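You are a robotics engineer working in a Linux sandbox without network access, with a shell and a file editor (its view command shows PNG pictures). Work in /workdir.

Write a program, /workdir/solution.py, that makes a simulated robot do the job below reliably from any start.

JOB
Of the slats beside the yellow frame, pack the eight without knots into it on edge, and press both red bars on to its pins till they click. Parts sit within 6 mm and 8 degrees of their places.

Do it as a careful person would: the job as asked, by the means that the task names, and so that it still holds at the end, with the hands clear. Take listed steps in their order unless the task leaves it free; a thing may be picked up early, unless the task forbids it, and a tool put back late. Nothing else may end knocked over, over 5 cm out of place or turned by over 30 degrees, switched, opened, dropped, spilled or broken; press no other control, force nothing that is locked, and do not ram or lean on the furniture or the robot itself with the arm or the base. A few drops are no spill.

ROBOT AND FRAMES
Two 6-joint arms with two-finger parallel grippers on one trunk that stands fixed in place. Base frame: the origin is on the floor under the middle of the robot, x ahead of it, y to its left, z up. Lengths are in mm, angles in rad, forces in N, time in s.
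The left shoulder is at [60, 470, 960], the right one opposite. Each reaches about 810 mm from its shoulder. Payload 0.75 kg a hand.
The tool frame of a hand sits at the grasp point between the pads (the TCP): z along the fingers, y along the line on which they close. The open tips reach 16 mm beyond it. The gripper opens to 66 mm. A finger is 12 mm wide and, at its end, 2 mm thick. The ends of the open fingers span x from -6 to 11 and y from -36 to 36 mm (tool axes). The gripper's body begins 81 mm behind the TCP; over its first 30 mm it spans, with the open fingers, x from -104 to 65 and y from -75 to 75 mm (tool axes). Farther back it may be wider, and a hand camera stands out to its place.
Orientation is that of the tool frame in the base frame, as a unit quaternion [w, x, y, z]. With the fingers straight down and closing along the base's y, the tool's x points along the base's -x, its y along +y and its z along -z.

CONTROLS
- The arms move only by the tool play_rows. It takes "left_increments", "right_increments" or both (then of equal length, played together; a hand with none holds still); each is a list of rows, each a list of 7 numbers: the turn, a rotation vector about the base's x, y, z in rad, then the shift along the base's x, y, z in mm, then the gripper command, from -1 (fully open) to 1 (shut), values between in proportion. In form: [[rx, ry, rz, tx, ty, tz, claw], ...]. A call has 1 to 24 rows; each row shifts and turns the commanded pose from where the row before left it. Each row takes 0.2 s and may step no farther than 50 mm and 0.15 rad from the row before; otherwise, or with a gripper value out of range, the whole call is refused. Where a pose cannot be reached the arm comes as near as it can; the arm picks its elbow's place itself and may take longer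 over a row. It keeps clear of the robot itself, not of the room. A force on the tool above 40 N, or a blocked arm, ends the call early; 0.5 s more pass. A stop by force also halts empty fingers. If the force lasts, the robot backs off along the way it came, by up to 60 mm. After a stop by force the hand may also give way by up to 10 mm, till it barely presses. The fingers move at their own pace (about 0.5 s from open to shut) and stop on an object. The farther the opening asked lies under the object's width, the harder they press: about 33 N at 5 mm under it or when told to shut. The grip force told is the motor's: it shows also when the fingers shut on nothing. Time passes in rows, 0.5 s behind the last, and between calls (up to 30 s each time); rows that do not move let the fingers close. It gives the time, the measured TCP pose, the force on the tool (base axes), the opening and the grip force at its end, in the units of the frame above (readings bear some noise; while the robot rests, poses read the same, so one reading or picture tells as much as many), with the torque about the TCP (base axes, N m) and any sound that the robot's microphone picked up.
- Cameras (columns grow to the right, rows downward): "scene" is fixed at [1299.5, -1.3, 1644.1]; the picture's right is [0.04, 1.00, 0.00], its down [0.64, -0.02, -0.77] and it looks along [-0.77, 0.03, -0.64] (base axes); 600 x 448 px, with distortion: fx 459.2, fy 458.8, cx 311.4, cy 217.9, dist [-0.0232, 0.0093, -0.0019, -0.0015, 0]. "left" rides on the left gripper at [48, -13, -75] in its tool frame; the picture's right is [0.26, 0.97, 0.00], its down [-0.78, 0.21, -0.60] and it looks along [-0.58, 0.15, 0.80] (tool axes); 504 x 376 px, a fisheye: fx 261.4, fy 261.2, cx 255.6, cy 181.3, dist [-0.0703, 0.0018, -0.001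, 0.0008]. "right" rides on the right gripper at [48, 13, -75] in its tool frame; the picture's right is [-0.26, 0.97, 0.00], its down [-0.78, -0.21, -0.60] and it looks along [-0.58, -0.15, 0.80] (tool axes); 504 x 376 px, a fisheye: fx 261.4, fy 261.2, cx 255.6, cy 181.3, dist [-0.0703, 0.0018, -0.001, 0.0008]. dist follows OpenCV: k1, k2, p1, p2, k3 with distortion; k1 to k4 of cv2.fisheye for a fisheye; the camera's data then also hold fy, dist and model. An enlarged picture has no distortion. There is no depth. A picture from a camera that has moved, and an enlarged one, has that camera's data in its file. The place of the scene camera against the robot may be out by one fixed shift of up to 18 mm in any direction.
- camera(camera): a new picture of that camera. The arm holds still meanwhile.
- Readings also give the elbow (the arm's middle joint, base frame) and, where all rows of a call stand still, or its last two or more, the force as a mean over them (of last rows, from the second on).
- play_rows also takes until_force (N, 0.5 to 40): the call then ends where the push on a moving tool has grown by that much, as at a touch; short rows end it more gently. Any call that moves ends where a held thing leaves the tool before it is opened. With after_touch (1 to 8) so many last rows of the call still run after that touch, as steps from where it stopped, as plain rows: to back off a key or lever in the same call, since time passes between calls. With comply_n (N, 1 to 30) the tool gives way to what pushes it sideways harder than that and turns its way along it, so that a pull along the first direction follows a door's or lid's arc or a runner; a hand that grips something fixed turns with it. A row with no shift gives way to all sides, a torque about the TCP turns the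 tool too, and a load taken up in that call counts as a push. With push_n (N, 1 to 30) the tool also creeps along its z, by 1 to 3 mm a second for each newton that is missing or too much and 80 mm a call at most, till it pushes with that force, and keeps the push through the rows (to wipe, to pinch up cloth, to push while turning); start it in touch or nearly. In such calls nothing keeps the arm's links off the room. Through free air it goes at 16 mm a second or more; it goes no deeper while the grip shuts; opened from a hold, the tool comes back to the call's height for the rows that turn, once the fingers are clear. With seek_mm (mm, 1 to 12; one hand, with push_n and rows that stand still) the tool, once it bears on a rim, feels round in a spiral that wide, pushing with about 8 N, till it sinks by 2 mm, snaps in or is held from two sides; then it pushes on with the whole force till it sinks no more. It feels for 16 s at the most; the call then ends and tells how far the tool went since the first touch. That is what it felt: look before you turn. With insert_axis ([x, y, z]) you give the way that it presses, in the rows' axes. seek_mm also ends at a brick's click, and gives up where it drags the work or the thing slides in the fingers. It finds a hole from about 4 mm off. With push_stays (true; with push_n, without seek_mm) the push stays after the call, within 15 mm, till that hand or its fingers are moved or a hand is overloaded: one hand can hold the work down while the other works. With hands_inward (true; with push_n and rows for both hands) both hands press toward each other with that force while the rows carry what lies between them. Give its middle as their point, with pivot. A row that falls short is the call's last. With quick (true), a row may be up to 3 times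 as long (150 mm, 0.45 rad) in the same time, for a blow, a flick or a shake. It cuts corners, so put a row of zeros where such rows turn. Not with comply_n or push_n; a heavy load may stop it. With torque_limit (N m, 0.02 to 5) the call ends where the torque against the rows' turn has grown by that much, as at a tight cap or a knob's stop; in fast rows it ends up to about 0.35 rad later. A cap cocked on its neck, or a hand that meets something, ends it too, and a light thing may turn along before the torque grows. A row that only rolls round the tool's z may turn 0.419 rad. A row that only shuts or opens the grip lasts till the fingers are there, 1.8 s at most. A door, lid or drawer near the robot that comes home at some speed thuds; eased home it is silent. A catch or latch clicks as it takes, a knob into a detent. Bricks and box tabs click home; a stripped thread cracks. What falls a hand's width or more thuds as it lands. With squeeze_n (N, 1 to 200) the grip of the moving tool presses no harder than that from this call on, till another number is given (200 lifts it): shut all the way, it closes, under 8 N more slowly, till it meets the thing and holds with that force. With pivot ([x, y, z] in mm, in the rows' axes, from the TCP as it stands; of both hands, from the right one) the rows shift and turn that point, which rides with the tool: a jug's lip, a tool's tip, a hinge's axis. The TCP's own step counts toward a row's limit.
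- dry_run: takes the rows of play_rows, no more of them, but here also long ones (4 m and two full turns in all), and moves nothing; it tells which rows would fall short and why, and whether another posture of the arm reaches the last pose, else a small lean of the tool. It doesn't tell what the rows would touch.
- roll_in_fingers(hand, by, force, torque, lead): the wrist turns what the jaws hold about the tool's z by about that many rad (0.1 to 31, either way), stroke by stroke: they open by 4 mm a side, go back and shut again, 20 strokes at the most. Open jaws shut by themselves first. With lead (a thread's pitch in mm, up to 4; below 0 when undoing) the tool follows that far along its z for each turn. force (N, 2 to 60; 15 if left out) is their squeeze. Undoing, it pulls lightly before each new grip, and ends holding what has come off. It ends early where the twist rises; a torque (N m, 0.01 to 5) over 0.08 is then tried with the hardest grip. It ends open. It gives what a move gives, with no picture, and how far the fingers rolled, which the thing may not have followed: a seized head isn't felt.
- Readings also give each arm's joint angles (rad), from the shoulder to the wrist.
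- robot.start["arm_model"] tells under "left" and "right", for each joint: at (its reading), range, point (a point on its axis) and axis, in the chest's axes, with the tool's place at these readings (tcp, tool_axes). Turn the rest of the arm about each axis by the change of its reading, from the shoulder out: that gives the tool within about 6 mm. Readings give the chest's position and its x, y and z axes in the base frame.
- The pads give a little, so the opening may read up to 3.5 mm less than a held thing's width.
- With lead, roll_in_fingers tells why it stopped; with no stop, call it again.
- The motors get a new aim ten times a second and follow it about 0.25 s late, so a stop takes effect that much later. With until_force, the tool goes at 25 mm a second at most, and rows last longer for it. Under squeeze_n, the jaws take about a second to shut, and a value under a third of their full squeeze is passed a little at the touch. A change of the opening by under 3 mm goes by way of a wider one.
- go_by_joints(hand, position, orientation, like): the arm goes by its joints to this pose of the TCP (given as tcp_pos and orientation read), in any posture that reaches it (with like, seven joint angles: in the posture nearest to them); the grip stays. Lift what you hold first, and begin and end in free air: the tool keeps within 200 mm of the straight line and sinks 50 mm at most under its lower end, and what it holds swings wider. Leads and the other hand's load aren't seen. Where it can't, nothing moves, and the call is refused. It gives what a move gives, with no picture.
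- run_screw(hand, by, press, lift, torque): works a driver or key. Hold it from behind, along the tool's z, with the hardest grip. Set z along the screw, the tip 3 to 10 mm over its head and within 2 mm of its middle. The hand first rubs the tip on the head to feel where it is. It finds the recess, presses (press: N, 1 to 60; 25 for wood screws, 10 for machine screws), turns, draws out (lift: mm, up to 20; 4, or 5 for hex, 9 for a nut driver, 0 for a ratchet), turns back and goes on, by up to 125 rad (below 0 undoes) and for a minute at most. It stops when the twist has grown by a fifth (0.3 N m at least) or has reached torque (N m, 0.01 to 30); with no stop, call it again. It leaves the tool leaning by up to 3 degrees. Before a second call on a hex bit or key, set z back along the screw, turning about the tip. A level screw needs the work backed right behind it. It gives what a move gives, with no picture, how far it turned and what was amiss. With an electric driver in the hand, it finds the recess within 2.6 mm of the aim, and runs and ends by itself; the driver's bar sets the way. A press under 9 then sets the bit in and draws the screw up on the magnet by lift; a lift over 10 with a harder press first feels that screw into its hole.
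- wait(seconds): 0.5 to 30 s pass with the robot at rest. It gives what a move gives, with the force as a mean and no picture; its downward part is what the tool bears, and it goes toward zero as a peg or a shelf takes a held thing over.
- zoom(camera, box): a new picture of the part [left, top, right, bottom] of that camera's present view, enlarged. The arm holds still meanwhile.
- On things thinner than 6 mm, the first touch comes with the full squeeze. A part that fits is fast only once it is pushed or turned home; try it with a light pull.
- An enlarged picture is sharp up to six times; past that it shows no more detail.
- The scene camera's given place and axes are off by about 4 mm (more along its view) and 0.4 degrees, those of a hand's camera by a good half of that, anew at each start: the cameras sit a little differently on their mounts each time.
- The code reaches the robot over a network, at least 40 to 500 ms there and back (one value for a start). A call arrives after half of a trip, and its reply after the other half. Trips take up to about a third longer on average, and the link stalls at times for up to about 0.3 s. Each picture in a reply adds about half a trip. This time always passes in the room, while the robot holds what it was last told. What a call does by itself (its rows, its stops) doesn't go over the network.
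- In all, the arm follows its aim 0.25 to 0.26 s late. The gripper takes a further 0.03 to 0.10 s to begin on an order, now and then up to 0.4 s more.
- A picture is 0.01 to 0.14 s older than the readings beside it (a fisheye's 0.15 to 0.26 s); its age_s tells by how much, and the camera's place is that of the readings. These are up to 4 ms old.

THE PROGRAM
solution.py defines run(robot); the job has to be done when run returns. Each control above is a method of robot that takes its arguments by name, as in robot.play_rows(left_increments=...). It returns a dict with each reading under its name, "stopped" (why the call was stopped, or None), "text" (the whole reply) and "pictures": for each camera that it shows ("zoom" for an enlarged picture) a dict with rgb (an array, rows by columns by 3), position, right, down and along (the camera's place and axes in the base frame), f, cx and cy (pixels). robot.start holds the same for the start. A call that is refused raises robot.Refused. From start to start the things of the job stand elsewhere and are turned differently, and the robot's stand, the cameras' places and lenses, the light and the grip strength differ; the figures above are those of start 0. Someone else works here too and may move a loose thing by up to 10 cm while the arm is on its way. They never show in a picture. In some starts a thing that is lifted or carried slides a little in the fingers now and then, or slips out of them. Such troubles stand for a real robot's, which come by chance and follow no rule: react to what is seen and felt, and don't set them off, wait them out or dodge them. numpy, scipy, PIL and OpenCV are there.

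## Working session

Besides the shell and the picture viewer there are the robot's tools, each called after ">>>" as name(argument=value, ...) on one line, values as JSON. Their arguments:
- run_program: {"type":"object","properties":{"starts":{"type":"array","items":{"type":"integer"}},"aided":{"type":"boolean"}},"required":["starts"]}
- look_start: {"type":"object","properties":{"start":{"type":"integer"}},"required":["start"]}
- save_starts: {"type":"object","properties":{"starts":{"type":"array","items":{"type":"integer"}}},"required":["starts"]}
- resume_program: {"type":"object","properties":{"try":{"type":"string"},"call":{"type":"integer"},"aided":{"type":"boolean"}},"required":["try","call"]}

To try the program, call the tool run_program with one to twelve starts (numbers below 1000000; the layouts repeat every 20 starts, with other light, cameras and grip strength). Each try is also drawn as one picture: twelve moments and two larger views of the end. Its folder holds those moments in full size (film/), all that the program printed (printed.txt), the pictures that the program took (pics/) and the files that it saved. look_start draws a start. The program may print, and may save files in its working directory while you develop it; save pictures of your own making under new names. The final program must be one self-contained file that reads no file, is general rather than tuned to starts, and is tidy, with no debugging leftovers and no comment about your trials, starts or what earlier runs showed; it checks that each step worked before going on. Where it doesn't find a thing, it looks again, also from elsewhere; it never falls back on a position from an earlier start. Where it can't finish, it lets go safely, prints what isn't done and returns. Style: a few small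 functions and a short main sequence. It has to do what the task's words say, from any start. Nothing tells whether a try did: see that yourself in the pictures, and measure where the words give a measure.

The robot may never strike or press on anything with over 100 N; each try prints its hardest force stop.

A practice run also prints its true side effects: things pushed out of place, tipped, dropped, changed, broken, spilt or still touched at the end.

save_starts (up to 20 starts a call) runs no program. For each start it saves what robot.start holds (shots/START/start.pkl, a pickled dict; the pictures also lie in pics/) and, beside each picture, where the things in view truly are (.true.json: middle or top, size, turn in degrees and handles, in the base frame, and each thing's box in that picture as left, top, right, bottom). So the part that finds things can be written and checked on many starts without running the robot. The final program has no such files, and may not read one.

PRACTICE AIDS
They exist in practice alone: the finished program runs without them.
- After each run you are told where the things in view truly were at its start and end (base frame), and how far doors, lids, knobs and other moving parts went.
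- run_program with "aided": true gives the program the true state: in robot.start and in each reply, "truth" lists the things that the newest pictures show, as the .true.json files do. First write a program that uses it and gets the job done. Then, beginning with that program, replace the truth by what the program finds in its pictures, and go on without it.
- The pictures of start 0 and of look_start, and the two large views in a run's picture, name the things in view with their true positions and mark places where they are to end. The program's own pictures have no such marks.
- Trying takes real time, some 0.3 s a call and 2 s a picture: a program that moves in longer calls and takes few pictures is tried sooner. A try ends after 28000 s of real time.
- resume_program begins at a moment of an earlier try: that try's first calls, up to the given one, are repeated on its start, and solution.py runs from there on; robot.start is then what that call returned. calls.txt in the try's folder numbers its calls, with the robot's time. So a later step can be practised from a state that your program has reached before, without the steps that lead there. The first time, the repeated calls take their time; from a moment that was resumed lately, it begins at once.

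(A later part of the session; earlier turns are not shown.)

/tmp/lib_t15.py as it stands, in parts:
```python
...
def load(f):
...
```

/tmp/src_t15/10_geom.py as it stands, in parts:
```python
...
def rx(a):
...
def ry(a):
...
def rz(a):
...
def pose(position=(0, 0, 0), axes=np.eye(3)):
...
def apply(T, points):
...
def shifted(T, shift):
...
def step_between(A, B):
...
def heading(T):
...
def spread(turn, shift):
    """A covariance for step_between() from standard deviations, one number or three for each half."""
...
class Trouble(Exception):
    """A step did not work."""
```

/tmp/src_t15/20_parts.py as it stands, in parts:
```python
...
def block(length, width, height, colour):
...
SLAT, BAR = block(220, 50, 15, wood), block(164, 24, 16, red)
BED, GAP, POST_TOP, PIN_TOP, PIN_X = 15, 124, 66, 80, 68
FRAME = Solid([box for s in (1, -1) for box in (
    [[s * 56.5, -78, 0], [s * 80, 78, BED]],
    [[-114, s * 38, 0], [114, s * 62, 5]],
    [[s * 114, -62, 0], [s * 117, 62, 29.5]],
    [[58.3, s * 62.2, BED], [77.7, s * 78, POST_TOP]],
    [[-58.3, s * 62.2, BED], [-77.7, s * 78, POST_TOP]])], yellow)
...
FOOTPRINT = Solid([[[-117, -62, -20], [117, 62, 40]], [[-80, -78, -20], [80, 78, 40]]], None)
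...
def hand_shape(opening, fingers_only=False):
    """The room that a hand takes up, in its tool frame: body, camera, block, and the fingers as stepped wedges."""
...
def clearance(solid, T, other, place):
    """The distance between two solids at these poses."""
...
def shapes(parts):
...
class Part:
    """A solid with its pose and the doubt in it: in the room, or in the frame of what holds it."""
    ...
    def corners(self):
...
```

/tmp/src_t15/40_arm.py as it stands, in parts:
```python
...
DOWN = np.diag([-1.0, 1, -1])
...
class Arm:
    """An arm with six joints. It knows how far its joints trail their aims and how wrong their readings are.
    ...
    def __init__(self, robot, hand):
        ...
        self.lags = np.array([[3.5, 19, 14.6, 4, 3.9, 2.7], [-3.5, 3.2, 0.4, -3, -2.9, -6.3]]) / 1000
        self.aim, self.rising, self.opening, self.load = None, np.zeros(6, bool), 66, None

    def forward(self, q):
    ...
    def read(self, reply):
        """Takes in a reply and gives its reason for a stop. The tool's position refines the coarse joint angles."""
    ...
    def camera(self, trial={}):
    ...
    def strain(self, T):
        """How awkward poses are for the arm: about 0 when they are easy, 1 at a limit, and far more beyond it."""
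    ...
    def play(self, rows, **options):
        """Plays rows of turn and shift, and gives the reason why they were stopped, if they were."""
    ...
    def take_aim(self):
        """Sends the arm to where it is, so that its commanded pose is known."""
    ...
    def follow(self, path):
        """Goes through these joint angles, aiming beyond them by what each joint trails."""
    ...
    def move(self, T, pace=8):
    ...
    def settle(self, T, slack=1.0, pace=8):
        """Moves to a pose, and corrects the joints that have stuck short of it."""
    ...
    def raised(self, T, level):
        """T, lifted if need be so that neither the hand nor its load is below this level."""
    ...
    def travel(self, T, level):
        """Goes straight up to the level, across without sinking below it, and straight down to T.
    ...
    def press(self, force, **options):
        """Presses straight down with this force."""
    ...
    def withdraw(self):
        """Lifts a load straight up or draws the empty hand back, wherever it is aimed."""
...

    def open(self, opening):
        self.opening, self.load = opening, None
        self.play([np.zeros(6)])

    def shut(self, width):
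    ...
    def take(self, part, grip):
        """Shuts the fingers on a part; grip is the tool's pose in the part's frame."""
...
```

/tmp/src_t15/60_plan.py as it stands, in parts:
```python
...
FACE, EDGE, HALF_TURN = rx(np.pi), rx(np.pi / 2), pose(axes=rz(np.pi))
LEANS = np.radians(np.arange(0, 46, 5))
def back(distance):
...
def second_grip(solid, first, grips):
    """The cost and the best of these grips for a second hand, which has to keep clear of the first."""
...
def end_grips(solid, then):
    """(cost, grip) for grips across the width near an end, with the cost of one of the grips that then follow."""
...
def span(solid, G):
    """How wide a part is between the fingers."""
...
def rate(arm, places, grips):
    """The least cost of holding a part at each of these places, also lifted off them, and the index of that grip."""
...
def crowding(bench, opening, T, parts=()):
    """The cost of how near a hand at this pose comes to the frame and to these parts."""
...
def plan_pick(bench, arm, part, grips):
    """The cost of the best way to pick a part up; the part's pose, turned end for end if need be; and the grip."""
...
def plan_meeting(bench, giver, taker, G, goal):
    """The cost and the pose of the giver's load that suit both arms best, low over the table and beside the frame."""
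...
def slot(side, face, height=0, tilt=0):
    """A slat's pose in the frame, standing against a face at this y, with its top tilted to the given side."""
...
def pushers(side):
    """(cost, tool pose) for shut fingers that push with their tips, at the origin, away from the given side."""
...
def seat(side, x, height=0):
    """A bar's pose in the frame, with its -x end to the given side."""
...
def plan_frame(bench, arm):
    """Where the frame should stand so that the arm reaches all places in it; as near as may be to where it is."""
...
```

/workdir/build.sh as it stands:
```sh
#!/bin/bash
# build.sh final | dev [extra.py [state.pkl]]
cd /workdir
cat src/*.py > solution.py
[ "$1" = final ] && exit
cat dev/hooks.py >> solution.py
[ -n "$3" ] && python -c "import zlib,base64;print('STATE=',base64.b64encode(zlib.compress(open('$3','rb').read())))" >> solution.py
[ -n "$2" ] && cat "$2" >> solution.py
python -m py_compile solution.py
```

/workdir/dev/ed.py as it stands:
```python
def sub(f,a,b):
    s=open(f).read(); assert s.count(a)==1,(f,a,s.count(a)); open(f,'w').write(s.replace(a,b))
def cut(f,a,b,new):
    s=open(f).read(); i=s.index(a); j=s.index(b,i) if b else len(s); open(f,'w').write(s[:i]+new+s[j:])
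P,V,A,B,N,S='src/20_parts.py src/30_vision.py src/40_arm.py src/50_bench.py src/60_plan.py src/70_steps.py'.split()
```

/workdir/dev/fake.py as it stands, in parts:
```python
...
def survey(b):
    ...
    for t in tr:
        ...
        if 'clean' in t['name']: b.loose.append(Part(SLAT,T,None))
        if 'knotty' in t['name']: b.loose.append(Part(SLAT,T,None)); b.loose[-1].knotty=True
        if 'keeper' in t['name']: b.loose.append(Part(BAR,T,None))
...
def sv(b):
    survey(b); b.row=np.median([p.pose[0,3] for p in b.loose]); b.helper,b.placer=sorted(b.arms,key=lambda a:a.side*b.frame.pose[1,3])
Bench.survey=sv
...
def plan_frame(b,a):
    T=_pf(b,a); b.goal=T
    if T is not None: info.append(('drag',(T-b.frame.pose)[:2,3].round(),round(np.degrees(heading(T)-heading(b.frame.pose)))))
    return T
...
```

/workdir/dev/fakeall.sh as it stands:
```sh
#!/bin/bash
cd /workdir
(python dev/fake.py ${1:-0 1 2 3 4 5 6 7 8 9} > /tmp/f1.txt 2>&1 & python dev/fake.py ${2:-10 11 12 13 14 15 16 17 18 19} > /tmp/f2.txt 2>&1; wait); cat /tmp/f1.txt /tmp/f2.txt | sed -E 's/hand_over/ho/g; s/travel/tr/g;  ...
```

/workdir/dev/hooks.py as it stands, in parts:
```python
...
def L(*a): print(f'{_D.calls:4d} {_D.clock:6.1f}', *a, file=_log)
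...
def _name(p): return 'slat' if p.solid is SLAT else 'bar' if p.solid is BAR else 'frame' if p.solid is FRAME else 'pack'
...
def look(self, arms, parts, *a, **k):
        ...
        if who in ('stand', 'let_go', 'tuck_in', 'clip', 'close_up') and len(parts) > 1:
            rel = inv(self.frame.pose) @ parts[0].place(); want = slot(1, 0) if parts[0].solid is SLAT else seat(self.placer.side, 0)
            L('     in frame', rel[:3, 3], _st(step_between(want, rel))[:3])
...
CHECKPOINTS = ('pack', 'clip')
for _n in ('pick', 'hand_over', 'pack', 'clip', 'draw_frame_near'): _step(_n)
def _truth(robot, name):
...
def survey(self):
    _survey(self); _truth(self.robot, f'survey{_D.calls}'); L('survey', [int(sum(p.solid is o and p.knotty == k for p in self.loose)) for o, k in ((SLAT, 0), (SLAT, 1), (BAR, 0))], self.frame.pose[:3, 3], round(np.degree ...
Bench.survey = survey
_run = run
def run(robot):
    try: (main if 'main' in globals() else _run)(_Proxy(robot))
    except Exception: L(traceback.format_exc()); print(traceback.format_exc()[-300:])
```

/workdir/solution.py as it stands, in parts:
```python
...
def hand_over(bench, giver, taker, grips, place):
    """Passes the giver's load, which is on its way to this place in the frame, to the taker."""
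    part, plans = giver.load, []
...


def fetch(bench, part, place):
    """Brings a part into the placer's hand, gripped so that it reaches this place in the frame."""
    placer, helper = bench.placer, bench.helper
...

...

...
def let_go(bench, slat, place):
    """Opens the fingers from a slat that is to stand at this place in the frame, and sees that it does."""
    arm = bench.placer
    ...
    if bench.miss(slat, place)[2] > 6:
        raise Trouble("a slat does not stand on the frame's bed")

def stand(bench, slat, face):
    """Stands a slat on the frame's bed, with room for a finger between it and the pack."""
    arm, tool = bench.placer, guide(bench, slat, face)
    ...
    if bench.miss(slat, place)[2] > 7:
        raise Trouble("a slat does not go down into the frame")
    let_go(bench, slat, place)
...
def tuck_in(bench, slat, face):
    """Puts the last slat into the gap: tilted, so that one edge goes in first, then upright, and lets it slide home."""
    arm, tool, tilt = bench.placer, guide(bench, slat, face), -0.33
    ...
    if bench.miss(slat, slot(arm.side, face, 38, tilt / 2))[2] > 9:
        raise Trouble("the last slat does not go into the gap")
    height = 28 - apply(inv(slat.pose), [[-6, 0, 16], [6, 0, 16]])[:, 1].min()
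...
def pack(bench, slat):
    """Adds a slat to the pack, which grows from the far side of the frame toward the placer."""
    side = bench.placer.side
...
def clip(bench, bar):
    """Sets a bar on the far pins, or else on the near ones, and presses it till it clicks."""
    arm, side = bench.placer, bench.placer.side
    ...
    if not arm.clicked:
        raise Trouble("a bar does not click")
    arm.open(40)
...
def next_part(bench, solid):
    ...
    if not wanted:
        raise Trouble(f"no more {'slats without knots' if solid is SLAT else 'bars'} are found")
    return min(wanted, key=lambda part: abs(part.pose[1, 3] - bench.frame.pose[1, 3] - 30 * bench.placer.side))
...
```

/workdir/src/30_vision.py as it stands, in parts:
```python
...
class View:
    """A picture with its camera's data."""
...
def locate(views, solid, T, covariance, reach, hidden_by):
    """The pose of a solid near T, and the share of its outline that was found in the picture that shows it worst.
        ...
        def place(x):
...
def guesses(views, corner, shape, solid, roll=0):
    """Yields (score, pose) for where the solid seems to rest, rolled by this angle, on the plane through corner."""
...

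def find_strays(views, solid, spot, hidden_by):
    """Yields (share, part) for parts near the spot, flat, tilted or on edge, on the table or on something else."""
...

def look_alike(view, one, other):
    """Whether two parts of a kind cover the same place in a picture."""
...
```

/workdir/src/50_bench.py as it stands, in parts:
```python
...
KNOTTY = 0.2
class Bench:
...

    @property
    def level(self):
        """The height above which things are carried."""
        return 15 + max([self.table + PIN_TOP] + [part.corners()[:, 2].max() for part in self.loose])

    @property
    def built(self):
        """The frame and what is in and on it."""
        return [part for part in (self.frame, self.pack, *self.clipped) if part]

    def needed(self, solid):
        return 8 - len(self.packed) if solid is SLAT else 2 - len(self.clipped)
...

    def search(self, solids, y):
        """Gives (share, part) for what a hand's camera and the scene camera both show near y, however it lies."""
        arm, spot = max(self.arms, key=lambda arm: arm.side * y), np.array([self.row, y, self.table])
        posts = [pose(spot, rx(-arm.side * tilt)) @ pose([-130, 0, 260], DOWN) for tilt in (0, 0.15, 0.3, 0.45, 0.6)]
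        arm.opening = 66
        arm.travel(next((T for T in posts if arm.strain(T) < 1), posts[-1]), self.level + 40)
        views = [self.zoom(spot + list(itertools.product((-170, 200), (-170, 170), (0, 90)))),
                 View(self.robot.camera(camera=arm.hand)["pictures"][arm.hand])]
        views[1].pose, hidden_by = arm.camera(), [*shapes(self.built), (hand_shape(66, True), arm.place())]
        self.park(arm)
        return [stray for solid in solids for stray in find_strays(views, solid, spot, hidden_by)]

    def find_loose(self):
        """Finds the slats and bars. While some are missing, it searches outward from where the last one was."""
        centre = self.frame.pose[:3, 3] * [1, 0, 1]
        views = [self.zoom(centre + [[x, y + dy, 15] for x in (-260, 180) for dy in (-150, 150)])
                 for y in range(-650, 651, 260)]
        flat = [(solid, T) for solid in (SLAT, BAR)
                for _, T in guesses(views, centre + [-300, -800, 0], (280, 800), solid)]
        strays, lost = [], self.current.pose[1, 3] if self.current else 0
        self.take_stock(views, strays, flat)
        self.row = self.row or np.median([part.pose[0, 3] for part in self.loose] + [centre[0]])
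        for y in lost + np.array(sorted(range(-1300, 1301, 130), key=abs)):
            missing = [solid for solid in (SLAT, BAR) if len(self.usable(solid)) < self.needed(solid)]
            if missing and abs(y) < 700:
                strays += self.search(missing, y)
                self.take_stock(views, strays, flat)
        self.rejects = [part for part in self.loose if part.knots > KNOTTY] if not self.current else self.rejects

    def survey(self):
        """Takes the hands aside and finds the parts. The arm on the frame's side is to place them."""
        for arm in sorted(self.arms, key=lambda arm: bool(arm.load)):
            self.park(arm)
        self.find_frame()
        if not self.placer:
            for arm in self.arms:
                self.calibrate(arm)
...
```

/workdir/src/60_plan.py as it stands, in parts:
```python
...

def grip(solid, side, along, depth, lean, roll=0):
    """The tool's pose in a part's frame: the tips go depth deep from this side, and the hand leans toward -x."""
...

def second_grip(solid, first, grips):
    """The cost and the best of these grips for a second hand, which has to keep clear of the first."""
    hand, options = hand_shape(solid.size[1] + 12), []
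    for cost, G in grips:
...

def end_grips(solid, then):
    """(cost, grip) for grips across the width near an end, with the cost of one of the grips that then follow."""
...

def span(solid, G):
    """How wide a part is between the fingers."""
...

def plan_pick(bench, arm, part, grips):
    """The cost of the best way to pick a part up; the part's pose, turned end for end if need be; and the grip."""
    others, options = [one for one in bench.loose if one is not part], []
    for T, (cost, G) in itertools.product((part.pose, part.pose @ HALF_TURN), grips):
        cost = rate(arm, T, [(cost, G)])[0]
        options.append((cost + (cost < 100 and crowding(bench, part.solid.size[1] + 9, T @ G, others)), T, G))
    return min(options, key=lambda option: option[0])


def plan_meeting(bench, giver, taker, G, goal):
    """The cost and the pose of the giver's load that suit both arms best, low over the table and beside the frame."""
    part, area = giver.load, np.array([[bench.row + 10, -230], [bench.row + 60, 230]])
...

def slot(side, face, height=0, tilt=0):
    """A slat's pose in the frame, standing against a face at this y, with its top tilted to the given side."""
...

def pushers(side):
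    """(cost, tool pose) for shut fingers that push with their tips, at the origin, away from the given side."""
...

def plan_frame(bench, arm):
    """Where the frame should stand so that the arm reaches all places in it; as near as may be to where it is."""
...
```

```bash
cd /workdir && python - <<'EOF'
exec(open('dev/ed.py').read())
# ---- vision: last place of the lost part is one more guess
cut(V,"def find_strays(","def look_alike(",'''def stray_guesses(views, solid, spot):
    """Yields poses in which a part may lie near the spot: flat, tilted or on edge, on the table or on something else."""
    for view, height, roll in itertools.product(views, (0, BED, POST_TOP), (0, np.pi / 2)):
        for score, T in itertools.islice(guesses([view], spot + [-190, -190, height], (200, 190), solid, roll), 4):
            for tilt in (0, 0.4, -0.4)[:3 if height == 0 and not roll else 1] if score > 12 else ():
                yield shifted(T, [0, 0, 20 * abs(tilt)]) @ pose(axes=rx(tilt))


def find_strays(views, solid, starts, table, hidden_by):
    """Yields (merit, part) for the parts that both pictures show near these poses; a tilt counts against one."""
    for start in starts:
        T, share = locate(views, solid, start, spread([0.06, 0.06, 0.05], [5, 5, 6]), 10, hidden_by)
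        if share > 0.6 and apply(T, solid.corners)[:, 2].min() > table - 5:
            yield share - 0.1 * np.arccos(min(1, np.abs(T[2, :3]).max())), Part(solid, T, spread([0.1, 0.1, 0.02], 3))


''')
# ---- arm
sub(A,'''            self.load = None
            raise Trouble(f"a part slipped''','''            self.unload()
            raise Trouble(f"a part slipped''')
sub(A,'''    def open(self, opening):
        self.opening, self.load = opening, None
        self.play([np.zeros(6)])
''','''    def unload(self):
        """Notes that the hand is empty. What it held is taken to be where it was last."""
        if self.load and self.load.holder is self:
            self.load.pose, self.load.holder = self.load.place(), None
        self.load = None

    def open(self, opening):
        self.unload()
        self.opening = opening
        self.play([np.zeros(6)])
''')
# ---- bench
cut(B,"    def search(","    def survey(",'''    def search(self, solids, y):
        """Gives (merit, part) for what a hand's camera and the scene camera both show near y, however it lies."""
        arm, spot = max(self.arms, key=lambda arm: arm.side * y), np.array([self.row, y, self.table])
        posts = [pose(spot, rx(-arm.side * tilt)) @ pose([-130, 0, 260], DOWN) for tilt in (0, 0.15, 0.3, 0.45, 0.6)]
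        arm.opening = 66
        arm.travel(next((T for T in posts if arm.strain(T) < 1), posts[-1]), self.level + 40)
        views = [self.zoom(spot + list(itertools.product((-170, 200), (-170, 170), (0, 90)))),
                 View(self.robot.camera(camera=arm.hand)["pictures"][arm.hand])]
        views[1].pose, hidden_by = arm.camera(), [*shapes(self.built), (hand_shape(66, True), arm.place())]
        self.park(arm)
        strays = []
        for solid in solids:
            last = [self.current.place()] if self.current and self.current.solid is solid else []
            strays += find_strays(views, solid, [*stray_guesses(views, solid, spot), *last], self.table, hidden_by)
        return strays

    def find_loose(self):
        """Finds the slats and bars. While some are missing, it searches outward from where the last one was."""
        centre = self.frame.pose[:3, 3] * [1, 0, 1]
        views = [self.zoom(centre + [[x, y + dy, 15] for x in (-260, 180) for dy in (-150, 150)])
                 for y in range(-650, 651, 260)]
        flat = [(solid, T) for solid in (SLAT, BAR)
                for _, T in guesses(views, centre + [-300, -800, 0], (280, 800), solid)]
        self.row = self.row or np.median([T[0, 3] for _, T in flat[:8]] + [centre[0]])
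        flat = [(solid, T) for solid, T in flat if abs(T[0, 3] - self.row) < 220]
        strays, lost = [], self.current.place()[1, 3] if self.current else 0
        self.take_stock(views, strays, flat)
        for y in lost + np.array(sorted(range(-1300, 1301, 130), key=abs)):
            missing = [solid for solid in (SLAT, BAR) if len(self.usable(solid)) < self.needed(solid)]
            if missing and abs(y) < 700:
                strays += self.search(missing, y)
                self.take_stock(views, strays, flat)
        if not self.current:
            self.rejects = [part for part in self.loose if part.knots > KNOTTY]

''')
# ---- plan
cut(N,"def grip(","def second_grip(",'''def upper_side(T):
    """The side of a part at this pose that is up."""
    return EDGE if abs(T[2, 1]) > abs(T[2, 2]) else FACE


def grip(solid, side, along, lean, roll=0, depth=None):
    """The tool's pose in a part's frame: the tips go depth deep from this side, and the hand leans toward -x."""
    depth = depth or (20 if side is EDGE else 13.5)
    tip = [along, 0, depth - np.abs(side[:, 2]) @ solid.size / 2 - 6 * np.sin(lean)]
    return pose(axes=side) @ pose(tip, ry(lean) @ rz(roll)) @ back(16)


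def middle_grips(solid):
    """(cost, grip) for the grips with which a part goes into its place."""
    return [(0.6 * lean, grip(solid, EDGE if solid is SLAT else FACE, 8 * np.sin(lean), lean)) for lean in LEANS]


''')
sub(N,"hand_shape(solid.size[1] + 12), []","hand_shape(span(solid, first) + 12), []")
cut(N,"def end_grips(","def span(",'''def end_grips(solid, side, then):
    """(cost, grip) for grips from this side near an end, with the cost of one of the grips that then follow."""
    options, costs = [], {0.4: 0.6, 0.5: 0.15, 0.66: 0.2, 0.8: 0.24, 0.9: 0.6}
    for share, lean, roll in itertools.product(costs, LEANS[::3], (0, np.pi)):
        G = grip(solid, side, -share * solid.size[0] / 2, lean, roll)
        if not (roll and lean > 0.3):
            options.append((costs[share] + 0.4 * lean + 0.1 * roll + second_grip(solid, HALF_TURN @ G, then)[0], G))
    return options


''')
cut(N,"def plan_pick(","def plan_meeting(",'''def plan_pick(bench, arm, part, grips):
    """The cost of the best way to pick a part up; the part's pose, turned end for end if need be; and the grip."""
    others, options = [one for one in bench.loose + bench.built[1:] if one is not part], []
    side = upper_side(part.pose)
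    for T, (cost, G) in itertools.product((part.pose, part.pose @ pose(axes=side @ rz(np.pi) @ side.T)), grips):
        cost = rate(arm, T, [(cost, G)])[0]
        options.append((cost + (cost < 100 and crowding(bench, span(part.solid, G) + 9, T @ G, others)), T, G))
    return min(options, key=lambda option: option[0])


''')
cut(N,"def plan_frame(",None,'''def plan_frame(bench, arm, face):
    """Where the frame should stand so that the arm reaches all places from this face on; None if it may stay."""
    steps = np.array(list(itertools.product(np.arange(-0.2, 0.21, 0.1), range(0, -81, -20), range(0, 141, 20))))
    places = pose(bench.frame.pose[:3, 3] + steps[:, [1, 2, 2]] * [1, arm.side, 0],
                  [rz(turn) @ bench.frame.pose[:3, :3] for turn in steps[:, 0]])
    costs = 0.004 * norm(steps * [150, 1, 1], axis=1) + (2.5 if bench.packed else 0.7) * (np.abs(steps).max(1) > 1e-6)
    costs += rate(arm, places @ slot(arm.side, face), middle_grips(SLAT))[0]
    costs += rate(arm, places @ seat(arm.side, PIN_X + 12), middle_grips(BAR))[0]
    for index in np.argsort(costs):
        T = places[index]
        if np.abs(steps[index]).max() < 1e-6:
            return None
        if T[0, 3] > bench.row - 22 and all(clearance(FRAME, T, part.solid, part.pose) > 15 for part in bench.loose):
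            return T


def plan_rest(bench, arm):
    """The tool's pose that sets its load down on a free spot in the row of parts."""
    part, G, options = arm.load, inv(arm.load.pose), []
    around = shapes(bench.loose) + [(FOOTPRINT, bench.frame.pose)]
    for y, turn, roll in itertools.product(range(-600, 601, 10), (0, np.pi), np.arange(4) * np.pi / 2):
        T = arm.raised(pose([bench.row, y, 0], rz(turn) @ rx(roll)) @ G, bench.table + 1)
        cost = arm.strain(T) + arm.strain(shifted(T, [0, 0, 85])) + 5 * (1 + T[2, 2])
        if cost < 5:
            room = min(clearance(part.solid, T @ part.pose, *one) for one in around)
            options += [(cost + 20 / room + crowding(bench, 66, T, bench.loose), T)] * (room > 6)
    if not options:
        raise Trouble("there is no free spot to put a part down")
    return min(options, key=lambda option: option[0])[1]
''')
EOF
cat > src/70_steps.py <<'EOF'


# ---------------------------------------------------------------- the steps

def pick(bench, arm, part, G):
    """Picks a loose part up with this grip. After one that lay on others, all of them have to be found anew."""
    def tool(height):
        return part.pose @ shifted(G, -height * upper_side(part.pose)[:, 2])

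    arm.opening = span(part.solid, G) + 9
    arm.travel(tool(70), bench.level)
    bench.look([arm], [part])
    arm.move(tool(34))
    bench.look([arm], [part], 8)
    arm.settle(tool(18 + 6 * (upper_side(part.pose) is EDGE)))
    arm.move(tool(0), 5)
    bench.look([arm], [part], 6)
    bench.surveyed &= not bench.is_raised(part)
    arm.take(part, G)
    bench.loose.remove(part)
    arm.move(shifted(arm.place(), [0, 0, 30]))


def lay_down(bench, arm):
    """Puts what a hand holds back on the table."""
    T = plan_rest(bench, arm)
    arm.travel(shifted(T, [0, 0, 25]), bench.level)
    arm.play([np.r_[0, 0, 0, 0, 0, -4]] * 7, until_force=10)
    arm.open(min(66, arm.width + 10))
    arm.withdraw()


def hand_over(bench, giver, taker, grips, place):
    """Passes the giver's load, which is on its way to this place in the frame, to the taker."""
    part, plans = giver.load, []
    on_edge = span(part.solid, grips[0][1]) < 20
    for alike in [part.pose @ pose(axes=turn(np.pi)) for turn in ((rz, rx, ry) if on_edge else (rz,))] + [part.pose]:
        part.pose = alike
        cost, G = second_grip(part.solid, inv(alike), grips)
        more, T = plan_meeting(bench, giver, taker, G, bench.frame.pose @ place)
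        plans.append((cost + more, T, G, alike))
    _, T, G, part.pose = min(plans, key=lambda plan: plan[0])
    giver.travel(T @ inv(part.pose), bench.level)
    taker.opening = min(66, span(part.solid, G) + 20)
    taker.travel(part.place() @ G @ back(70), part.corners()[:, 2].max() + 15)
    bench.look([taker, giver], [part])
    taker.settle(part.place() @ G @ back(22), 2)
    bench.look([taker], [part], 8)
    taker.settle(part.place() @ G)
    taker.take(part, G)
    giver.open(min(66, giver.width + 16))
    giver.move(giver.place() @ back(70))
    bench.park(giver)


def fetch(bench, part, place):
    """Brings a part into the placer's hand, gripped so that it reaches this place in the frame."""
    placer, helper = bench.placer, bench.helper
    relay = [(0, grip(part.solid, FACE, -0.27 * part.solid.size[0], 0.6, depth=21))]

    def last_grips():
        T = bench.frame.pose @ place
        return [(min(rate(placer, T, [(cost, G)])[0], 50 + cost) + crowding(bench, span(part.solid, G) + 6, T @ G), G)
                for cost, G in middle_grips(part.solid)]

    if not part.holder:
        side, least = upper_side(part.pose), min(cost for cost, _ in last_grips())
        ways = [(helper, end_grips(part.solid, side, last_grips())),
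                (placer, end_grips(part.solid, side, [(1 + least, relay[0][1])]))]
        ways += [(placer, last_grips())] * int((side is EDGE) == (part.solid is SLAT) and least < 5)
        plans = [(*plan_pick(bench, arm, part, grips), arm) for arm, grips in ways]
        _, part.pose, G, arm = min(plans, key=lambda plan: plan[0])
        pick(bench, arm, part, G)
    if part.holder is placer and abs(inv(part.pose)[0, 3]) > 25:
        hand_over(bench, placer, helper, relay, place)
    if part.holder is helper:
        draw_frame_near(bench)
        hand_over(bench, helper, placer, last_grips(), place)


def draw_frame_near(bench):
    """Draws the frame by its nearest post, if the placer would not reach the places that are left in it."""
    arm, frame, post = bench.placer, bench.frame, block(19.4, 15.8, 2 * POST_TOP, yellow)
    grips = [(0.6 * lean, pose([-PIN_X, arm.side * 70, 0]) @ grip(post, FACE, 0, lean, depth=30)) for lean in LEANS]
    for _ in range(3 * (len(bench.packed) < 7)):
        goal = plan_frame(bench, arm, bench.face)
        if goal is None:
            return
        G = grips[rate(arm, frame.pose, grips)[1]][1]
        arm.opening = 36
        arm.travel(shifted(frame.pose @ G, [0, 0, 60]), bench.level)
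        bench.look([arm], bench.built)
        arm.settle(frame.pose @ G, 2)
        arm.shut(post.size[1])
        arm.settle(goal @ G, 3, 4)
        arm.take_aim()
        arm.open(36)
        arm.move(shifted(arm.place(), [0, 0, 60]))
        frame.pose, frame.doubt = goal, spread([0.003, 0.003, 0.04], [5, 5, 1])
        bench.look([arm], bench.built, 25)
        bench.park(arm)


def guide(bench, slat):
    """Gives the tool's pose that holds the slat at a gap from the pack's face, at a height and a tilt."""
    return lambda *where: bench.frame.pose @ next_slot(bench, *where) @ inv(slat.pose)


def let_go(bench, slat, place):
    """Opens the fingers from a slat that is to stand at this place in the frame, and sees that it does."""
    arm = bench.placer
    arm.open(20)
    slat.holder, slat.pose, slat.doubt = bench.frame, place, spread(0.02, 2)
    arm.move(shifted(arm.place(), [0, 0, 50]), 5)
    arm.open(66)
    bench.look([arm], [slat, *bench.built], 10)
    if bench.miss(slat, place)[2] > 6:
        raise Trouble("a slat does not stand on the frame's bed")


def stand(bench, slat):
    """Stands a slat on the frame's bed, with room for a finger between it and the pack."""
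    arm, tool, gap = bench.placer, guide(bench, slat), min(19, GAP - 19 - 15 * len(bench.packed))
    fetch(bench, slat, next_slot(bench, gap))
    arm.travel(tool(gap - 5, 76), bench.level)
    bench.look([arm], [slat, *bench.built])
    arm.settle(tool(gap - 5, 60), 2)
    arm.move(tool(gap - 3, 26))
    bench.look([arm], [slat, *bench.built], 6)
    arm.settle(tool(gap - 1, 19))
    arm.settle(tool(gap, 0), 1, 4)
    bench.look([arm], [slat, *bench.built], 6)
    if bench.miss(slat, next_slot(bench, gap))[2] > 7:
        raise Trouble("a slat does not go down into the frame")
    let_go(bench, slat, next_slot(bench, gap))


def close_up(bench, slat):
    """Pushes a standing slat, low down, till it is against the pack's face."""
    arm, side, home = bench.placer, bench.placer.side, next_slot(bench, 0)

    def tips(gap):
        return bench.frame.pose @ pose([0, bench.face + side * (17 + gap), BED + 16])

    G = pushers(side)[rate(arm, tips(0), pushers(side))[1]][1]
    for beyond in 2.5, 4, 5.5:
        gap = bench.miss(slat, home)[1]
        arm.opening = 0
        arm.travel(shifted(tips(gap + 8) @ G, [0, 0, 55]), bench.level)
        arm.settle(tips(gap + 8) @ G, 2)
        arm.move(tips(-beyond) @ G, 3)
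        arm.move(tips(8) @ G)
        arm.move(shifted(tips(8) @ G, [0, 0, 65]))
        slat.pose, slat.doubt = shifted(home, [slat.pose[0, 3], 0, 0]), spread(0.02, 2)
        arm.open(66)
        bench.look([arm], [slat, *bench.built], 10)
        if bench.miss(slat, home)[1] < 3.5:
            return
    raise Trouble("a slat does not close up to the pack")


def tuck_in(bench, slat):
    """Puts the last slat into the gap: tilted, so that one edge goes in first, then upright, and lets it slide home."""
    arm, tool, tilt = bench.placer, guide(bench, slat), -0.33
    fetch(bench, slat, next_slot(bench, 0, 30, tilt))
    arm.travel(tool(4, 76, tilt), bench.level)
    bench.look([arm], [slat, *bench.built])
    arm.settle(tool(4, 58, tilt))
    bench.look([arm], [slat, *bench.built], 6)
    arm.settle(tool(5, 55, tilt))
    arm.move(tool(5, 44, tilt), 3)
    arm.move(tool(0, 44, tilt), 2)
    arm.move(tool(0.5, 38, tilt / 2), 3)
    bench.look([arm], [slat, *bench.built], 6)
    if bench.miss(slat, next_slot(bench, 0, 38, tilt / 2))[2] > 9:
        raise Trouble("the last slat does not go into the gap")
    height = 28 - apply(inv(slat.pose), [[-6, 0, 16], [6, 0, 16]])[:, 1].min()
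    arm.move(tool(2, height), 4)
    for _ in range(3):
        bench.look([arm], [slat, *bench.built], 6)
        if bench.miss(slat, next_slot(bench, 2, height))[::2].max() < 2:
            break
        arm.settle(tool(2, height))
    let_go(bench, slat, next_slot(bench, 2))


def stands_in_frame(bench, slat):
    """Whether a loose slat stands on the frame's bed already; if so, it counts as being in the frame from now on."""
    for turn in np.eye(3), rx(np.pi), ry(np.pi), rz(np.pi):
        T = inv(bench.frame.pose) @ slat.place() @ pose(axes=turn)
        miss = np.abs(step_between(next_slot(bench, 0), T))
        if not slat.holder and (miss < [0.5, 0.04, 0.2, 8, GAP - 15 * len(bench.packed) - 10, 4]).all():
            slat.holder, slat.pose = bench.frame, T
            bench.loose.remove(slat)
            return True
    return False


def pack(bench, slat):
    """Adds a slat to the pack, which grows from the far side of the frame toward the placer."""
    last = len(bench.packed) == 7
    if not stands_in_frame(bench, slat):
        (tuck_in if last else stand)(bench, slat)
    if not last:
        close_up(bench, slat)
    slat.pose = pose(slat.pose[:3, 3] * [1, 1, 0] + [0, 0, BED + 25.5], rx(np.pi / 2))
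    bench.set_packed([*bench.packed, slat])
    bench.park(bench.placer)


def clip(bench, bar):
    """Sets a bar on the far pins, or else on the near ones, and presses it till it clicks."""
    arm, side = bench.placer, bench.placer.side
    x = -PIN_X if bench.clipped else PIN_X
    fetch(bench, bar, seat(side, x))

    def tool(height):
        return bench.frame.pose @ seat(side, x, height) @ inv(bar.pose)

    arm.travel(tool(34), bench.level)
    bench.look([arm], [bar, *bench.built])
    arm.settle(tool(19))
    bench.look([arm], [bar, *bench.built], 6)
    arm.settle(tool(17), 0.7)
    arm.clicked = False
    arm.move(tool(4), 3)
    for force, options in (10, {}), (12, {"seek_mm": 5}), (20, {}):
        if not arm.clicked:
            arm.press(force, **options)
    if not arm.clicked:
        raise Trouble("a bar does not click")
    arm.open(40)
    bar.holder, bar.pose, bar.doubt = bench.frame, seat(side, x), spread(0.003, 0.5)
    bench.clipped.append(bar)
    arm.withdraw()
    bench.park(arm)


def next_part(bench, solid):
    """The part that is in a hand; else one that lies on something; else the one nearest to the frame."""
    parts = [arm.load for arm in bench.arms if arm.load] or bench.usable(solid)
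    if not parts:
        raise Trouble(f"no more {'slats without knots' if solid is SLAT else 'bars'} are found")
    beside = bench.frame.pose[1, 3] + 30 * bench.placer.side
    bench.current = min(parts, key=lambda part: (not bench.is_raised(part), abs(part.pose[1, 3] - beside)))
    return bench.current


def clear_hands(bench, empty):
    """Takes the hands out of whatever they were at; if they are to be empty, they put down what they hold."""
    for arm in sorted(bench.arms, key=lambda arm: bool(arm.load)):
        if not arm.load:
            arm.open(min(66, max(arm.width + 6, 20)))
        arm.withdraw()
    for arm in sorted(bench.arms, key=lambda arm: bool(arm.load)):
        if arm.load and empty:
            lay_down(bench, arm)
        bench.park(arm)


def run(robot):
    bench, failures = Bench(robot), 0
    while failures < 8:
        try:
            if failures:
                clear_hands(bench, empty=failures > 1)
            if len(bench.clipped) == 2 or failures > 5:
                break
            if not bench.surveyed:
                bench.survey()
            if len(bench.packed) < 8:
                pack(bench, next_part(bench, SLAT))
            else:
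                clip(bench, next_part(bench, BAR))
            failures = 0
        except (Trouble, robot.Refused) as trouble:
            print(trouble)
            bench.surveyed, failures = False, failures + 1
    if len(bench.clipped) < 2:
        print(f"Not done: {bench.needed(SLAT)} slats are not packed and {bench.needed(BAR)} bars are not on.")
EOF
python - <<'EOF'
import os; os.chdir('/workdir')
exec(open('dev/ed.py').read())
sub(B,'''    def needed(self, solid):''','''    @property
    def face(self):
        """The y, in the frame, of the pack's face. The pack grows from the far side toward the placer."""
        return self.placer.side * (15 * len(self.packed) - GAP / 2)

    def is_raised(self, part):
        return part.pose[2, 3] > self.table + 12

    def needed(self, solid):''')
cut(N,"def slot(","def pushers(",'''def next_slot(bench, gap, height=0, tilt=0):
    """A slat's pose in the frame, at a gap from the pack's face and with its top tilted away from it."""
    side = bench.placer.side
    axes = rx(np.pi / 2 - side * tilt)
    return pose([0, bench.face + side * gap, BED + height] + axes @ [0, 25, -side * 7.5], axes)


''')
sub(N,"def plan_frame(bench, arm, face):","def plan_frame(bench, arm):")
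sub(N,"reaches all places from this face on;","reaches the places that are left in it;")
sub(N,"places @ slot(arm.side, face)","places @ next_slot(bench, 0)")
sub(S,"plan_frame(bench, arm, bench.face)","plan_frame(bench, arm)")
sub(S,"Adds a slat to the pack, which grows from the far side of the frame toward the placer.","Adds a slat to the pack.")
EOF
cat /tmp/t15.txt
```

```text
start21/drop1 searched[] 22s knots 0.07/0.37 
      BAD clean [416.0, -207.0, 807.0]/0 e[-13.5  75.1   0.6] a-5 tilt0 k0.41
start21/drop2 searched[] 23s knots 0.07/0.37 
      BAD clean [416.0, -207.0, 807.0]/0 e[-12.9  71.4   0.6] a-4 tilt0 k0.42
start21/drop3 searched[] 25s knots 0.06/0.37 
start23/drop1 searched[1] 58s knots 0.06/0.35 
      ok  clean [481.0, 137.0, 830.0]/4 e[-1.2  0.6 -2.6] a0 tilt4 k0.00
start23/drop2 searched[1] 54s knots 0.06/0.35 
      ok  clean [490.0, 82.0, 891.0]/90 e[ 1.9 -3.7  1.4] a-1 tilt88 k0.00
      ok  clean [481.0, 137.0, 830.0]/4 e[-0.5 -0.2 -1.8] a0 tilt4 k0.00
```

```bash
cd /workdir && python - <<'EOF'
exec(open('dev/ed.py').read())
sub(S,"for _ in range(3 * (len(bench.packed) < 7)):","for _ in range(3 if bench.surveyed and len(bench.packed) < 7 else 0):")
cut(S,"def stands_in_frame(","def pack(",'''def stands_in_frame(bench, slat):
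    """Whether a loose slat stands in the frame already, upright or leaning on the pack; if so, that is noted."""
    leeway = [0.31, 0.04, 0.2, 8, GAP - 15 * len(bench.packed) - 5, 4]
    for turn in np.eye(3), rx(np.pi), ry(np.pi), rz(np.pi):
        T = inv(bench.frame.pose) @ slat.place() @ pose(axes=turn)
        if not slat.holder and (np.abs(step_between(next_slot(bench, 0, 0, -0.19), T)) < leeway).all():
            slat.holder, slat.pose = bench.frame, T
            bench.loose.remove(slat)
            return True
    return False


''')
cut(N,"def plan_rest(",None,'''def plan_rest(bench, arm):
    """The tool's pose that sets its load down on a free spot in the row of parts."""
    part, options, around = arm.load, [], shapes(bench.loose) + [(FOOTPRINT, bench.frame.pose)]
    for y, turn, roll in itertools.product(range(-600, 601, 10), (0, np.pi), np.arange(4) * np.pi / 2):
        T = arm.raised(pose([bench.row, y, 0], rz(turn) @ rx(roll)) @ inv(part.pose), bench.table + 1)
        cost = arm.strain(T) + arm.strain(shifted(T, [0, 0, 85])) + 20 * (1 + T[2, 2]) ** 2
        if cost < 20:
            room = min(clearance(part.solid, T @ part.pose, *one) for one in around)
            options.append((cost + 20 / max(room, 0.5) + crowding(bench, arm.width + 10, T, bench.loose), T))
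    return min(options, key=lambda option: option[0], default=(0, arm.taken_at))[1]
''')
# hooks
H='dev/hooks.py'
sub(H,"p.knotty == k","(p.knots > KNOTTY) == k")
sub(H,"want = slot(1, 0) if","want = pose(axes=EDGE) if")
sub(H,"('pick', 'hand_over', 'pack', 'clip', 'draw_frame_near')","('pick', 'hand_over', 'pack', 'clip', 'lay_down')")
sub(H,"_run = run\n",'''_search = Bench.search
def search(self, solids, y):
    out = _search(self, solids, y); L('search', round(y), len(out)); return out
Bench.search = search
_pf = plan_frame
def plan_frame(b, a):
    T = _pf(b, a)
    if T is not None: L('== draw_frame_near', len(b.packed), (T - b.frame.pose)[:2, 3], round(np.degrees(heading(T) - heading(b.frame.pose))))
    return T
_np = next_part
def next_part(b, solid):
    p = _np(b, solid); T = p.place(); L('next', _name(p), T[:3, 3], round(np.degrees(heading(T))), round(np.degrees(np.arccos(min(1, abs(T[2, 2]))))), 'held' if p.holder else ''); return p
_run = run
''')
sub(H,"except Exception: L(traceback.format_exc()); print(traceback.format_exc()[-300:])","except Exception: L(traceback.format_exc()); print(traceback.format_exc()[-300:])\n    L('END')")
F='dev/fake.py'
sub(F,"b.loose[-1].knotty=True","b.loose[-1].knots=1")
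sub(F,"survey(b); b.row=","survey(b); b.surveyed=True; b.row=")
sub(F,"info.append(('drag',","info.append(('drag',len(b.packed),")
EOF
cat dev/fakeall.sh; timeout 550 python dev/fake.py 11 8 | cut -c1-420
```

```text
#!/bin/bash
cd /workdir
(python dev/fake.py ${1:-0 1 2 3 4 5 6 7 8 9} > /tmp/f1.txt 2>&1 & python dev/fake.py ${2:-10 11 12 13 14 15 16 17 18 19} > /tmp/f2.txt 2>&1; wait); cat /tmp/f1.txt /tmp/f2.txt | sed -E 's/hand_over/ho/g; s/travel/tr/g; s/draw_frame_near/draw/g; s/array//; s/calibrate/cal/g; s/close_up/cu/g; s/\.settle/.s/g; s/\.move/.m/g; s/([0-9][0-9])\.[0-9]+@/\1@/g; s/\[\(.drag.*//'
11 1029 95 strain=-0.74@stand0.travel q2=0.61@stand0.travel hf=5.94@close_up0.settle edge=-78.67@clip8.move high=-221.34@stand0.travel hh=10.61@hand_over3.move hl=23.84@draw_frame_near0.shut meet 96 174 [('drag', 0, array([-20., -80.]), -11)]
8 959 111 strain=-0.36@hand_over4.travel q2=0.95@hand_over6.travel hf=8.91@take0.shut edge=-75.49@clip8.move high=-211.0@stand0.travel hh=22.96@hand_over8.move hl=32.22@hand_over6.travel meet 185 246 []
```

```bash
cd /workdir && cat > dev/flip.py <<'EOF'

def main(robot):
    bench = Bench(robot); bench.survey(); draw_frame_near(bench)
    for n in range(2):
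        bar = min(bench.usable(BAR), key=lambda p: p.pose[1, 3] * bench.placer.side); place = seat(bench.placer.side, -PIN_X if n else PIN_X)
        if n == 0:
            _, bar.pose, G = plan_pick(bench, bench.helper, bar, end_grips(BAR, FACE, middle_grips(BAR))); pick(bench, bench.helper, bar, G)
            bar.pose = bar.pose @ pose(axes=rx(np.pi))
        clip(bench, bar)
EOF
cat > dev/inject.py <<'EOF'

# ---- experiment: let go of parts on purpose
class _X: rng = None; n = 0
_play = Arm.play
def play(self, rows, **k):
    f = sys._getframe(1); names = []
    while f: names.append(f.f_code.co_name); f = f.f_back
    if _X.rng is None: _X.rng = np.random.default_rng(int(self.robot.start['pictures']['scene']['rgb'].sum()))
    if self.load and 'travel' in names and not {'park', 'lay_down'} & set(names) and _X.n < 6 and _X.rng.random() < CHANCE:
        cut = max(1, int(len(rows) * _X.rng.uniform(0.05, 1))); _X.n += 1
        _play(self, rows[:cut]); self.opening = min(66, self.width + 7)
        L('DROP', _name(self.load), cut, len(rows), self.load.place()[:3, 3], [n for n in names if n in ('hand_over', 'stand', 'tuck_in', 'clip')]); _play(self, rows[cut:cut + 3] + [np.zeros(6)])
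        self.opening = 0; _play(self, [np.zeros(6)] * 2); self.aim = None
        return 'it left the tool'
    return _play(self, rows, **k)
Arm.play = play
CHANCE = 0.16
EOF
./build.sh dev dev/flip.py; cat /tmp/t15.txt | tail -n +10
```

```text
      ok  clean [481.0, 137.0, 830.0]/4 e[-0.5 -0.2 -1.8] a0 tilt4 k0.00
start24/drop1 searched[3, 1, 2, 0] 144s knots 0.06/0.22 MISS clean [387.0, -51.0, 807.0]
      BAD clean [382.0, -81.0, 822.0]/180 e[-3.5  1.3  2.3] a-0 tilt21 k0.00
      BAD clean [345.0, -366.0, 807.0]/0 e[6.1 0.5 9.4] a0 tilt2 k0.00
      BAD clean [382.0, -81.0, 822.0]/180 e[-30.3 -57.3 -14.5] a-25 tilt0 k0.22
start24/drop2 searched[3, 1, 2, 0] 151s knots 0.06/0.22 MISS clean [387.0, -51.0, 807.0]
      BAD clean [382.0, -81.0, 822.0]/180 e[-2.8  1.3  2.9] a-0 tilt21 k0.00
      BAD clean [345.0, -366.0, 807.0]/0 e[6.1 0.5 9.5] a0 tilt1 k0.00
      BAD clean [382.0, -81.0, 822.0]/180 e[-30.3 -57.3 -14.5] a-25 tilt0 k0.22
```

>>> run_program(starts=[48], aided=true)

```text
start 48: the program ran to its end; ended at 230 s after 80 calls; force stops 0; side effects: keeper is still touched; picture: runs/015_start48/film.png
truly, at the start (base frame, mm): pack frame middle [387.0, 82.0, 840.0], turned -92.0 degrees; clean short slat middle [421.0, 219.0, 807.0], turned 178.0 degrees; clean short slat middle [509.0, 321.0, 807.0], turned 1.0 degrees; clean short slat middle [377.0, 486.0, 807.0], turned 2.0 degrees; clean short slat middle [403.0, 566.0, 807.0], turned -4.0 degrees; clean short slat middle [377.0, -61.0, 807.0], turned 1.0 degrees; clean short slat middle [381.0, -199.0, 807.0], turned 180.0 degrees; clean short slat middle [421.0, -286.0, 807.0], turned -1.0 degrees; clean short slat middle [386.0, -373.0, 807.0], turned 1.0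 degrees; keeper bar middle [361.0, 662.0, 808.0], turned 180.0 degrees; keeper bar middle [369.0, -504.0, 808.0], turned -1.0 degrees; knotty short slat middle [403.0, -130.0, 807.0], turned 1.0 degrees; meter on key middle [578.0, -170.0, 825.0], slid to -0.0 (shut 0.0, open 2.0); knotty short slat middle [404.0, 392.0, 807.0], turned 0.0 degrees; rubber stamp middle [580.0, -260.0, 839.0], turned -82.0 degrees; moisture meter middle [610.0, -170.0, 813.0], turned -90.0 degrees
truly, at the end (base frame, mm): pack frame middle [383.0, 86.0, 840.0], turned -91.0 degrees; clean short slat middle [421.0, 219.0, 807.0], turned 178.0 degrees; clean short slat middle [509.0, 321.0, 807.0], turned 1.0 degrees; clean short slat middle [377.0, 486.0, 807.0], turned 2.0 degrees; clean short slat middle [403.0, 566.0, 807.0], turned -4.0 degrees; clean short slat middle [377.0, -61.0, 807.0], turned 1.0 degrees; clean short slat middle [381.0, -199.0, 807.0], turned 180.0 degrees; clean short slat middle [421.0, -286.0, 807.0], turned -1.0 degrees; clean short slat middle [386.0, -373.0, 807.0], turned 1.0 degrees; keeper bar middle [361.0, 662.0, 808.0], turned 180.0 degrees; keeper bar middle [451.0, 85.0, 875.0], turned -91.0 degrees; knotty short slat middle [403.0, -130.0, 807.0], turned 1.0 degrees; meter on key middle [578.0, -170.0, 825.0], slid to -0.0 (shut 0.0, open 2.0); moisture meter middle [610.0, -170.0, 813.0], turned -90.0 degrees; knotty short slat middle [404.0, 392.0, 807.0], turned 0.0 degrees; rubber stamp middle [580.0, -260.0, 839.0], turned -82.0 degrees
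truly, parts that move: meter on key slides from 0 (shut) to 2 (open) mm: -0 at the start, -0 to -0 on the way, -0 at the end
ion.py", line 1376, in main
    clip(bench, bar)
    ~~~~^^^^^^^^^^^^
  File "solution.py", line 1335, in g
    try: return f(bench, *a, **k)
                ~^^^^^^^^^^^^^^^^
  File "solution.py", line 1189, in clip
    raise Trouble("a bar does not click")
<run_path>.Trouble: a bar does not click
```

```bash
cd /workdir && tail -n +8 runs/015_start48/log.txt | grep -v "^ *[0-9]* *[0-9.]* *truth" | cut -c1-220 | tail -42
```

```text
  39  131.5 look007 pick r 90/93 0/0 ends 9/12 cam [0.3 0.  0.1 1.3 4.2 0.4] bar[ 0.   0.  -0.1  0.3  0.9 -0.1]
  40  135.2   move r [-0.  -0.3 -0.3  0.8  1.   0.7] F [ 1.3 -1.4  3.4] w 32.9
  42  135.2 look008 pick r 82/83 0/0 ends 10/11 cam [-0.1  0.1 -0.1  0.8  0.6  1. ] bar[-0.   0.   0.1  0.3  0.2 -0.2]
  44  139.6   settle r 2 [ 0.1  0.  -0.2 -0.1  0.4 -1.7]
  45  141.6   move r [ 0.   0.1  0.  -0.2  0.6 -0.1] F [ 0.6 -0.7  2.9] w 32.9
  47  141.6 look009 pick r 72/75 0/0 ends 10/11 cam [-0.1  0.1  0.2  0.9 -0.   0.9] bar[-0.   0.  -0.2  0.4 -0.  -0.2]
  48  144.2   shut r 23.3 28.5 [-0.1  0.1 -0.  -0.4  0.  -0.5]
  49  146.3   move r [-0.  -0.4  0.2  0.5 -0.2  1.7] F [ 0.1  0.6 -5.4] w 23.3
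  49  146.3 == clip 0
  49  146.3 == hand_over 0 right left
  56  166.5 look010 hand_over l 136/137 38/48 102/107 ends 37/40 cam [ 3.5 -2.6  0.3 -7.1 -6.6  2.6] bar[ 0.4 -2.9  0.  -0.7  0.   0.8]
  57  171.3   settle l 1 [ 0.3 -0.1 -0.2 -2.   0.5 -0.8]
  59  171.3 look011 hand_over l 130/130 101/107 ends 31/33 cam [ 0.3 -0.  -0.1  1.3 -0.4  0.6] bar[ 0.1 -0.1  0.1  0.5 -0.   0.1]
  61  175.9   settle l 2 [ 0.2 -0.2  0.1  0.6  0.2 -1.5]
  62  177.9   shut l 23.1 29.6 [-0.1  0.1 -0.  -0.3 -0.8 -0. ]
  63  179.1   open r 39.3 [ 0.   0.4 -0.1 -0.6 -0.3 -2.5]
  64  182.1   move r [-0.3 -0.2  0.3  0.4  0.3  2.4] F [ 6.5  1.6 -3.6] w 39.3
  69  195.8 look012 clip l 66/66 74/74 348/353 445/472 ends 20/20 139/142 cam [ 0.1  0.2  0.2 -0.1 -0.5 -0.6] bar[-0.   0.2  0.2  0.5 -0.1 -0.3] frame[-0.  0.  0. -0.  0. -0.]
  69  195.8      in frame [ 67.5   0.5 108.1] [ 0.2 -0.   0.2]
  70  199.7   settle l 1 [ 0.1  0.2 -0.2 -1.1 -0.2 -1.4]
  72  199.7 look013 clip l 61/66 73/73 349/354 423/441 ends 18/18 137/140 cam [-0.  -0.  -0.   0.3  0.1  0.4] bar[ 0.  -0.   0.  -0.3  0.   0.2] frame[ 0. -0. -0.  0.  0. -0.]
  72  199.7      in frame [66.9  0.1 91.1] [ 0.2  0.2 -0.1]
  75  205.3   settle l 3 [ 0.  -0.   0.   0.4  0.3 -0.3]
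  76  207.6   move l [-0.1  0.2 -0.1  0.1  0.6 -2.3] F [ 2.2 -0.7  2.8] w 23.1
  78  227.0 REPLY play_rows ['the left tool went since the first touch: [-4.8, 6.0, -0.9]']
  79  229.5 TROUBLE clip a bar does not click ('l', array([449.6,  94. , 895.4]))
  80  229.5    odd kee[451.0, 85.0, 875.0]/-91.0/180
  80  229.5 Traceback (most recent call last):
  File "solution.py", line 1365, in run
    try: (main if 'main' in globals() else _run)(_Proxy(robot))
         ~~~~~~~~~~~~~~~~~~~~~~~~~~~~~~~~~~~~~~~^^^^^^^^^^^^^^^
  File "solution.py", line 1376, in main
    clip(bench, bar)
    ~~~~^^^^^^^^^^^^
  File "solution.py", line 1335, in g
    try: return f(bench, *a, **k)
                ~^^^^^^^^^^^^^^^^
  File "solution.py", line 1189, in clip
    raise Trouble("a bar does not click")
<run_path>.Trouble: a bar does not click

  80  229.5 END
```

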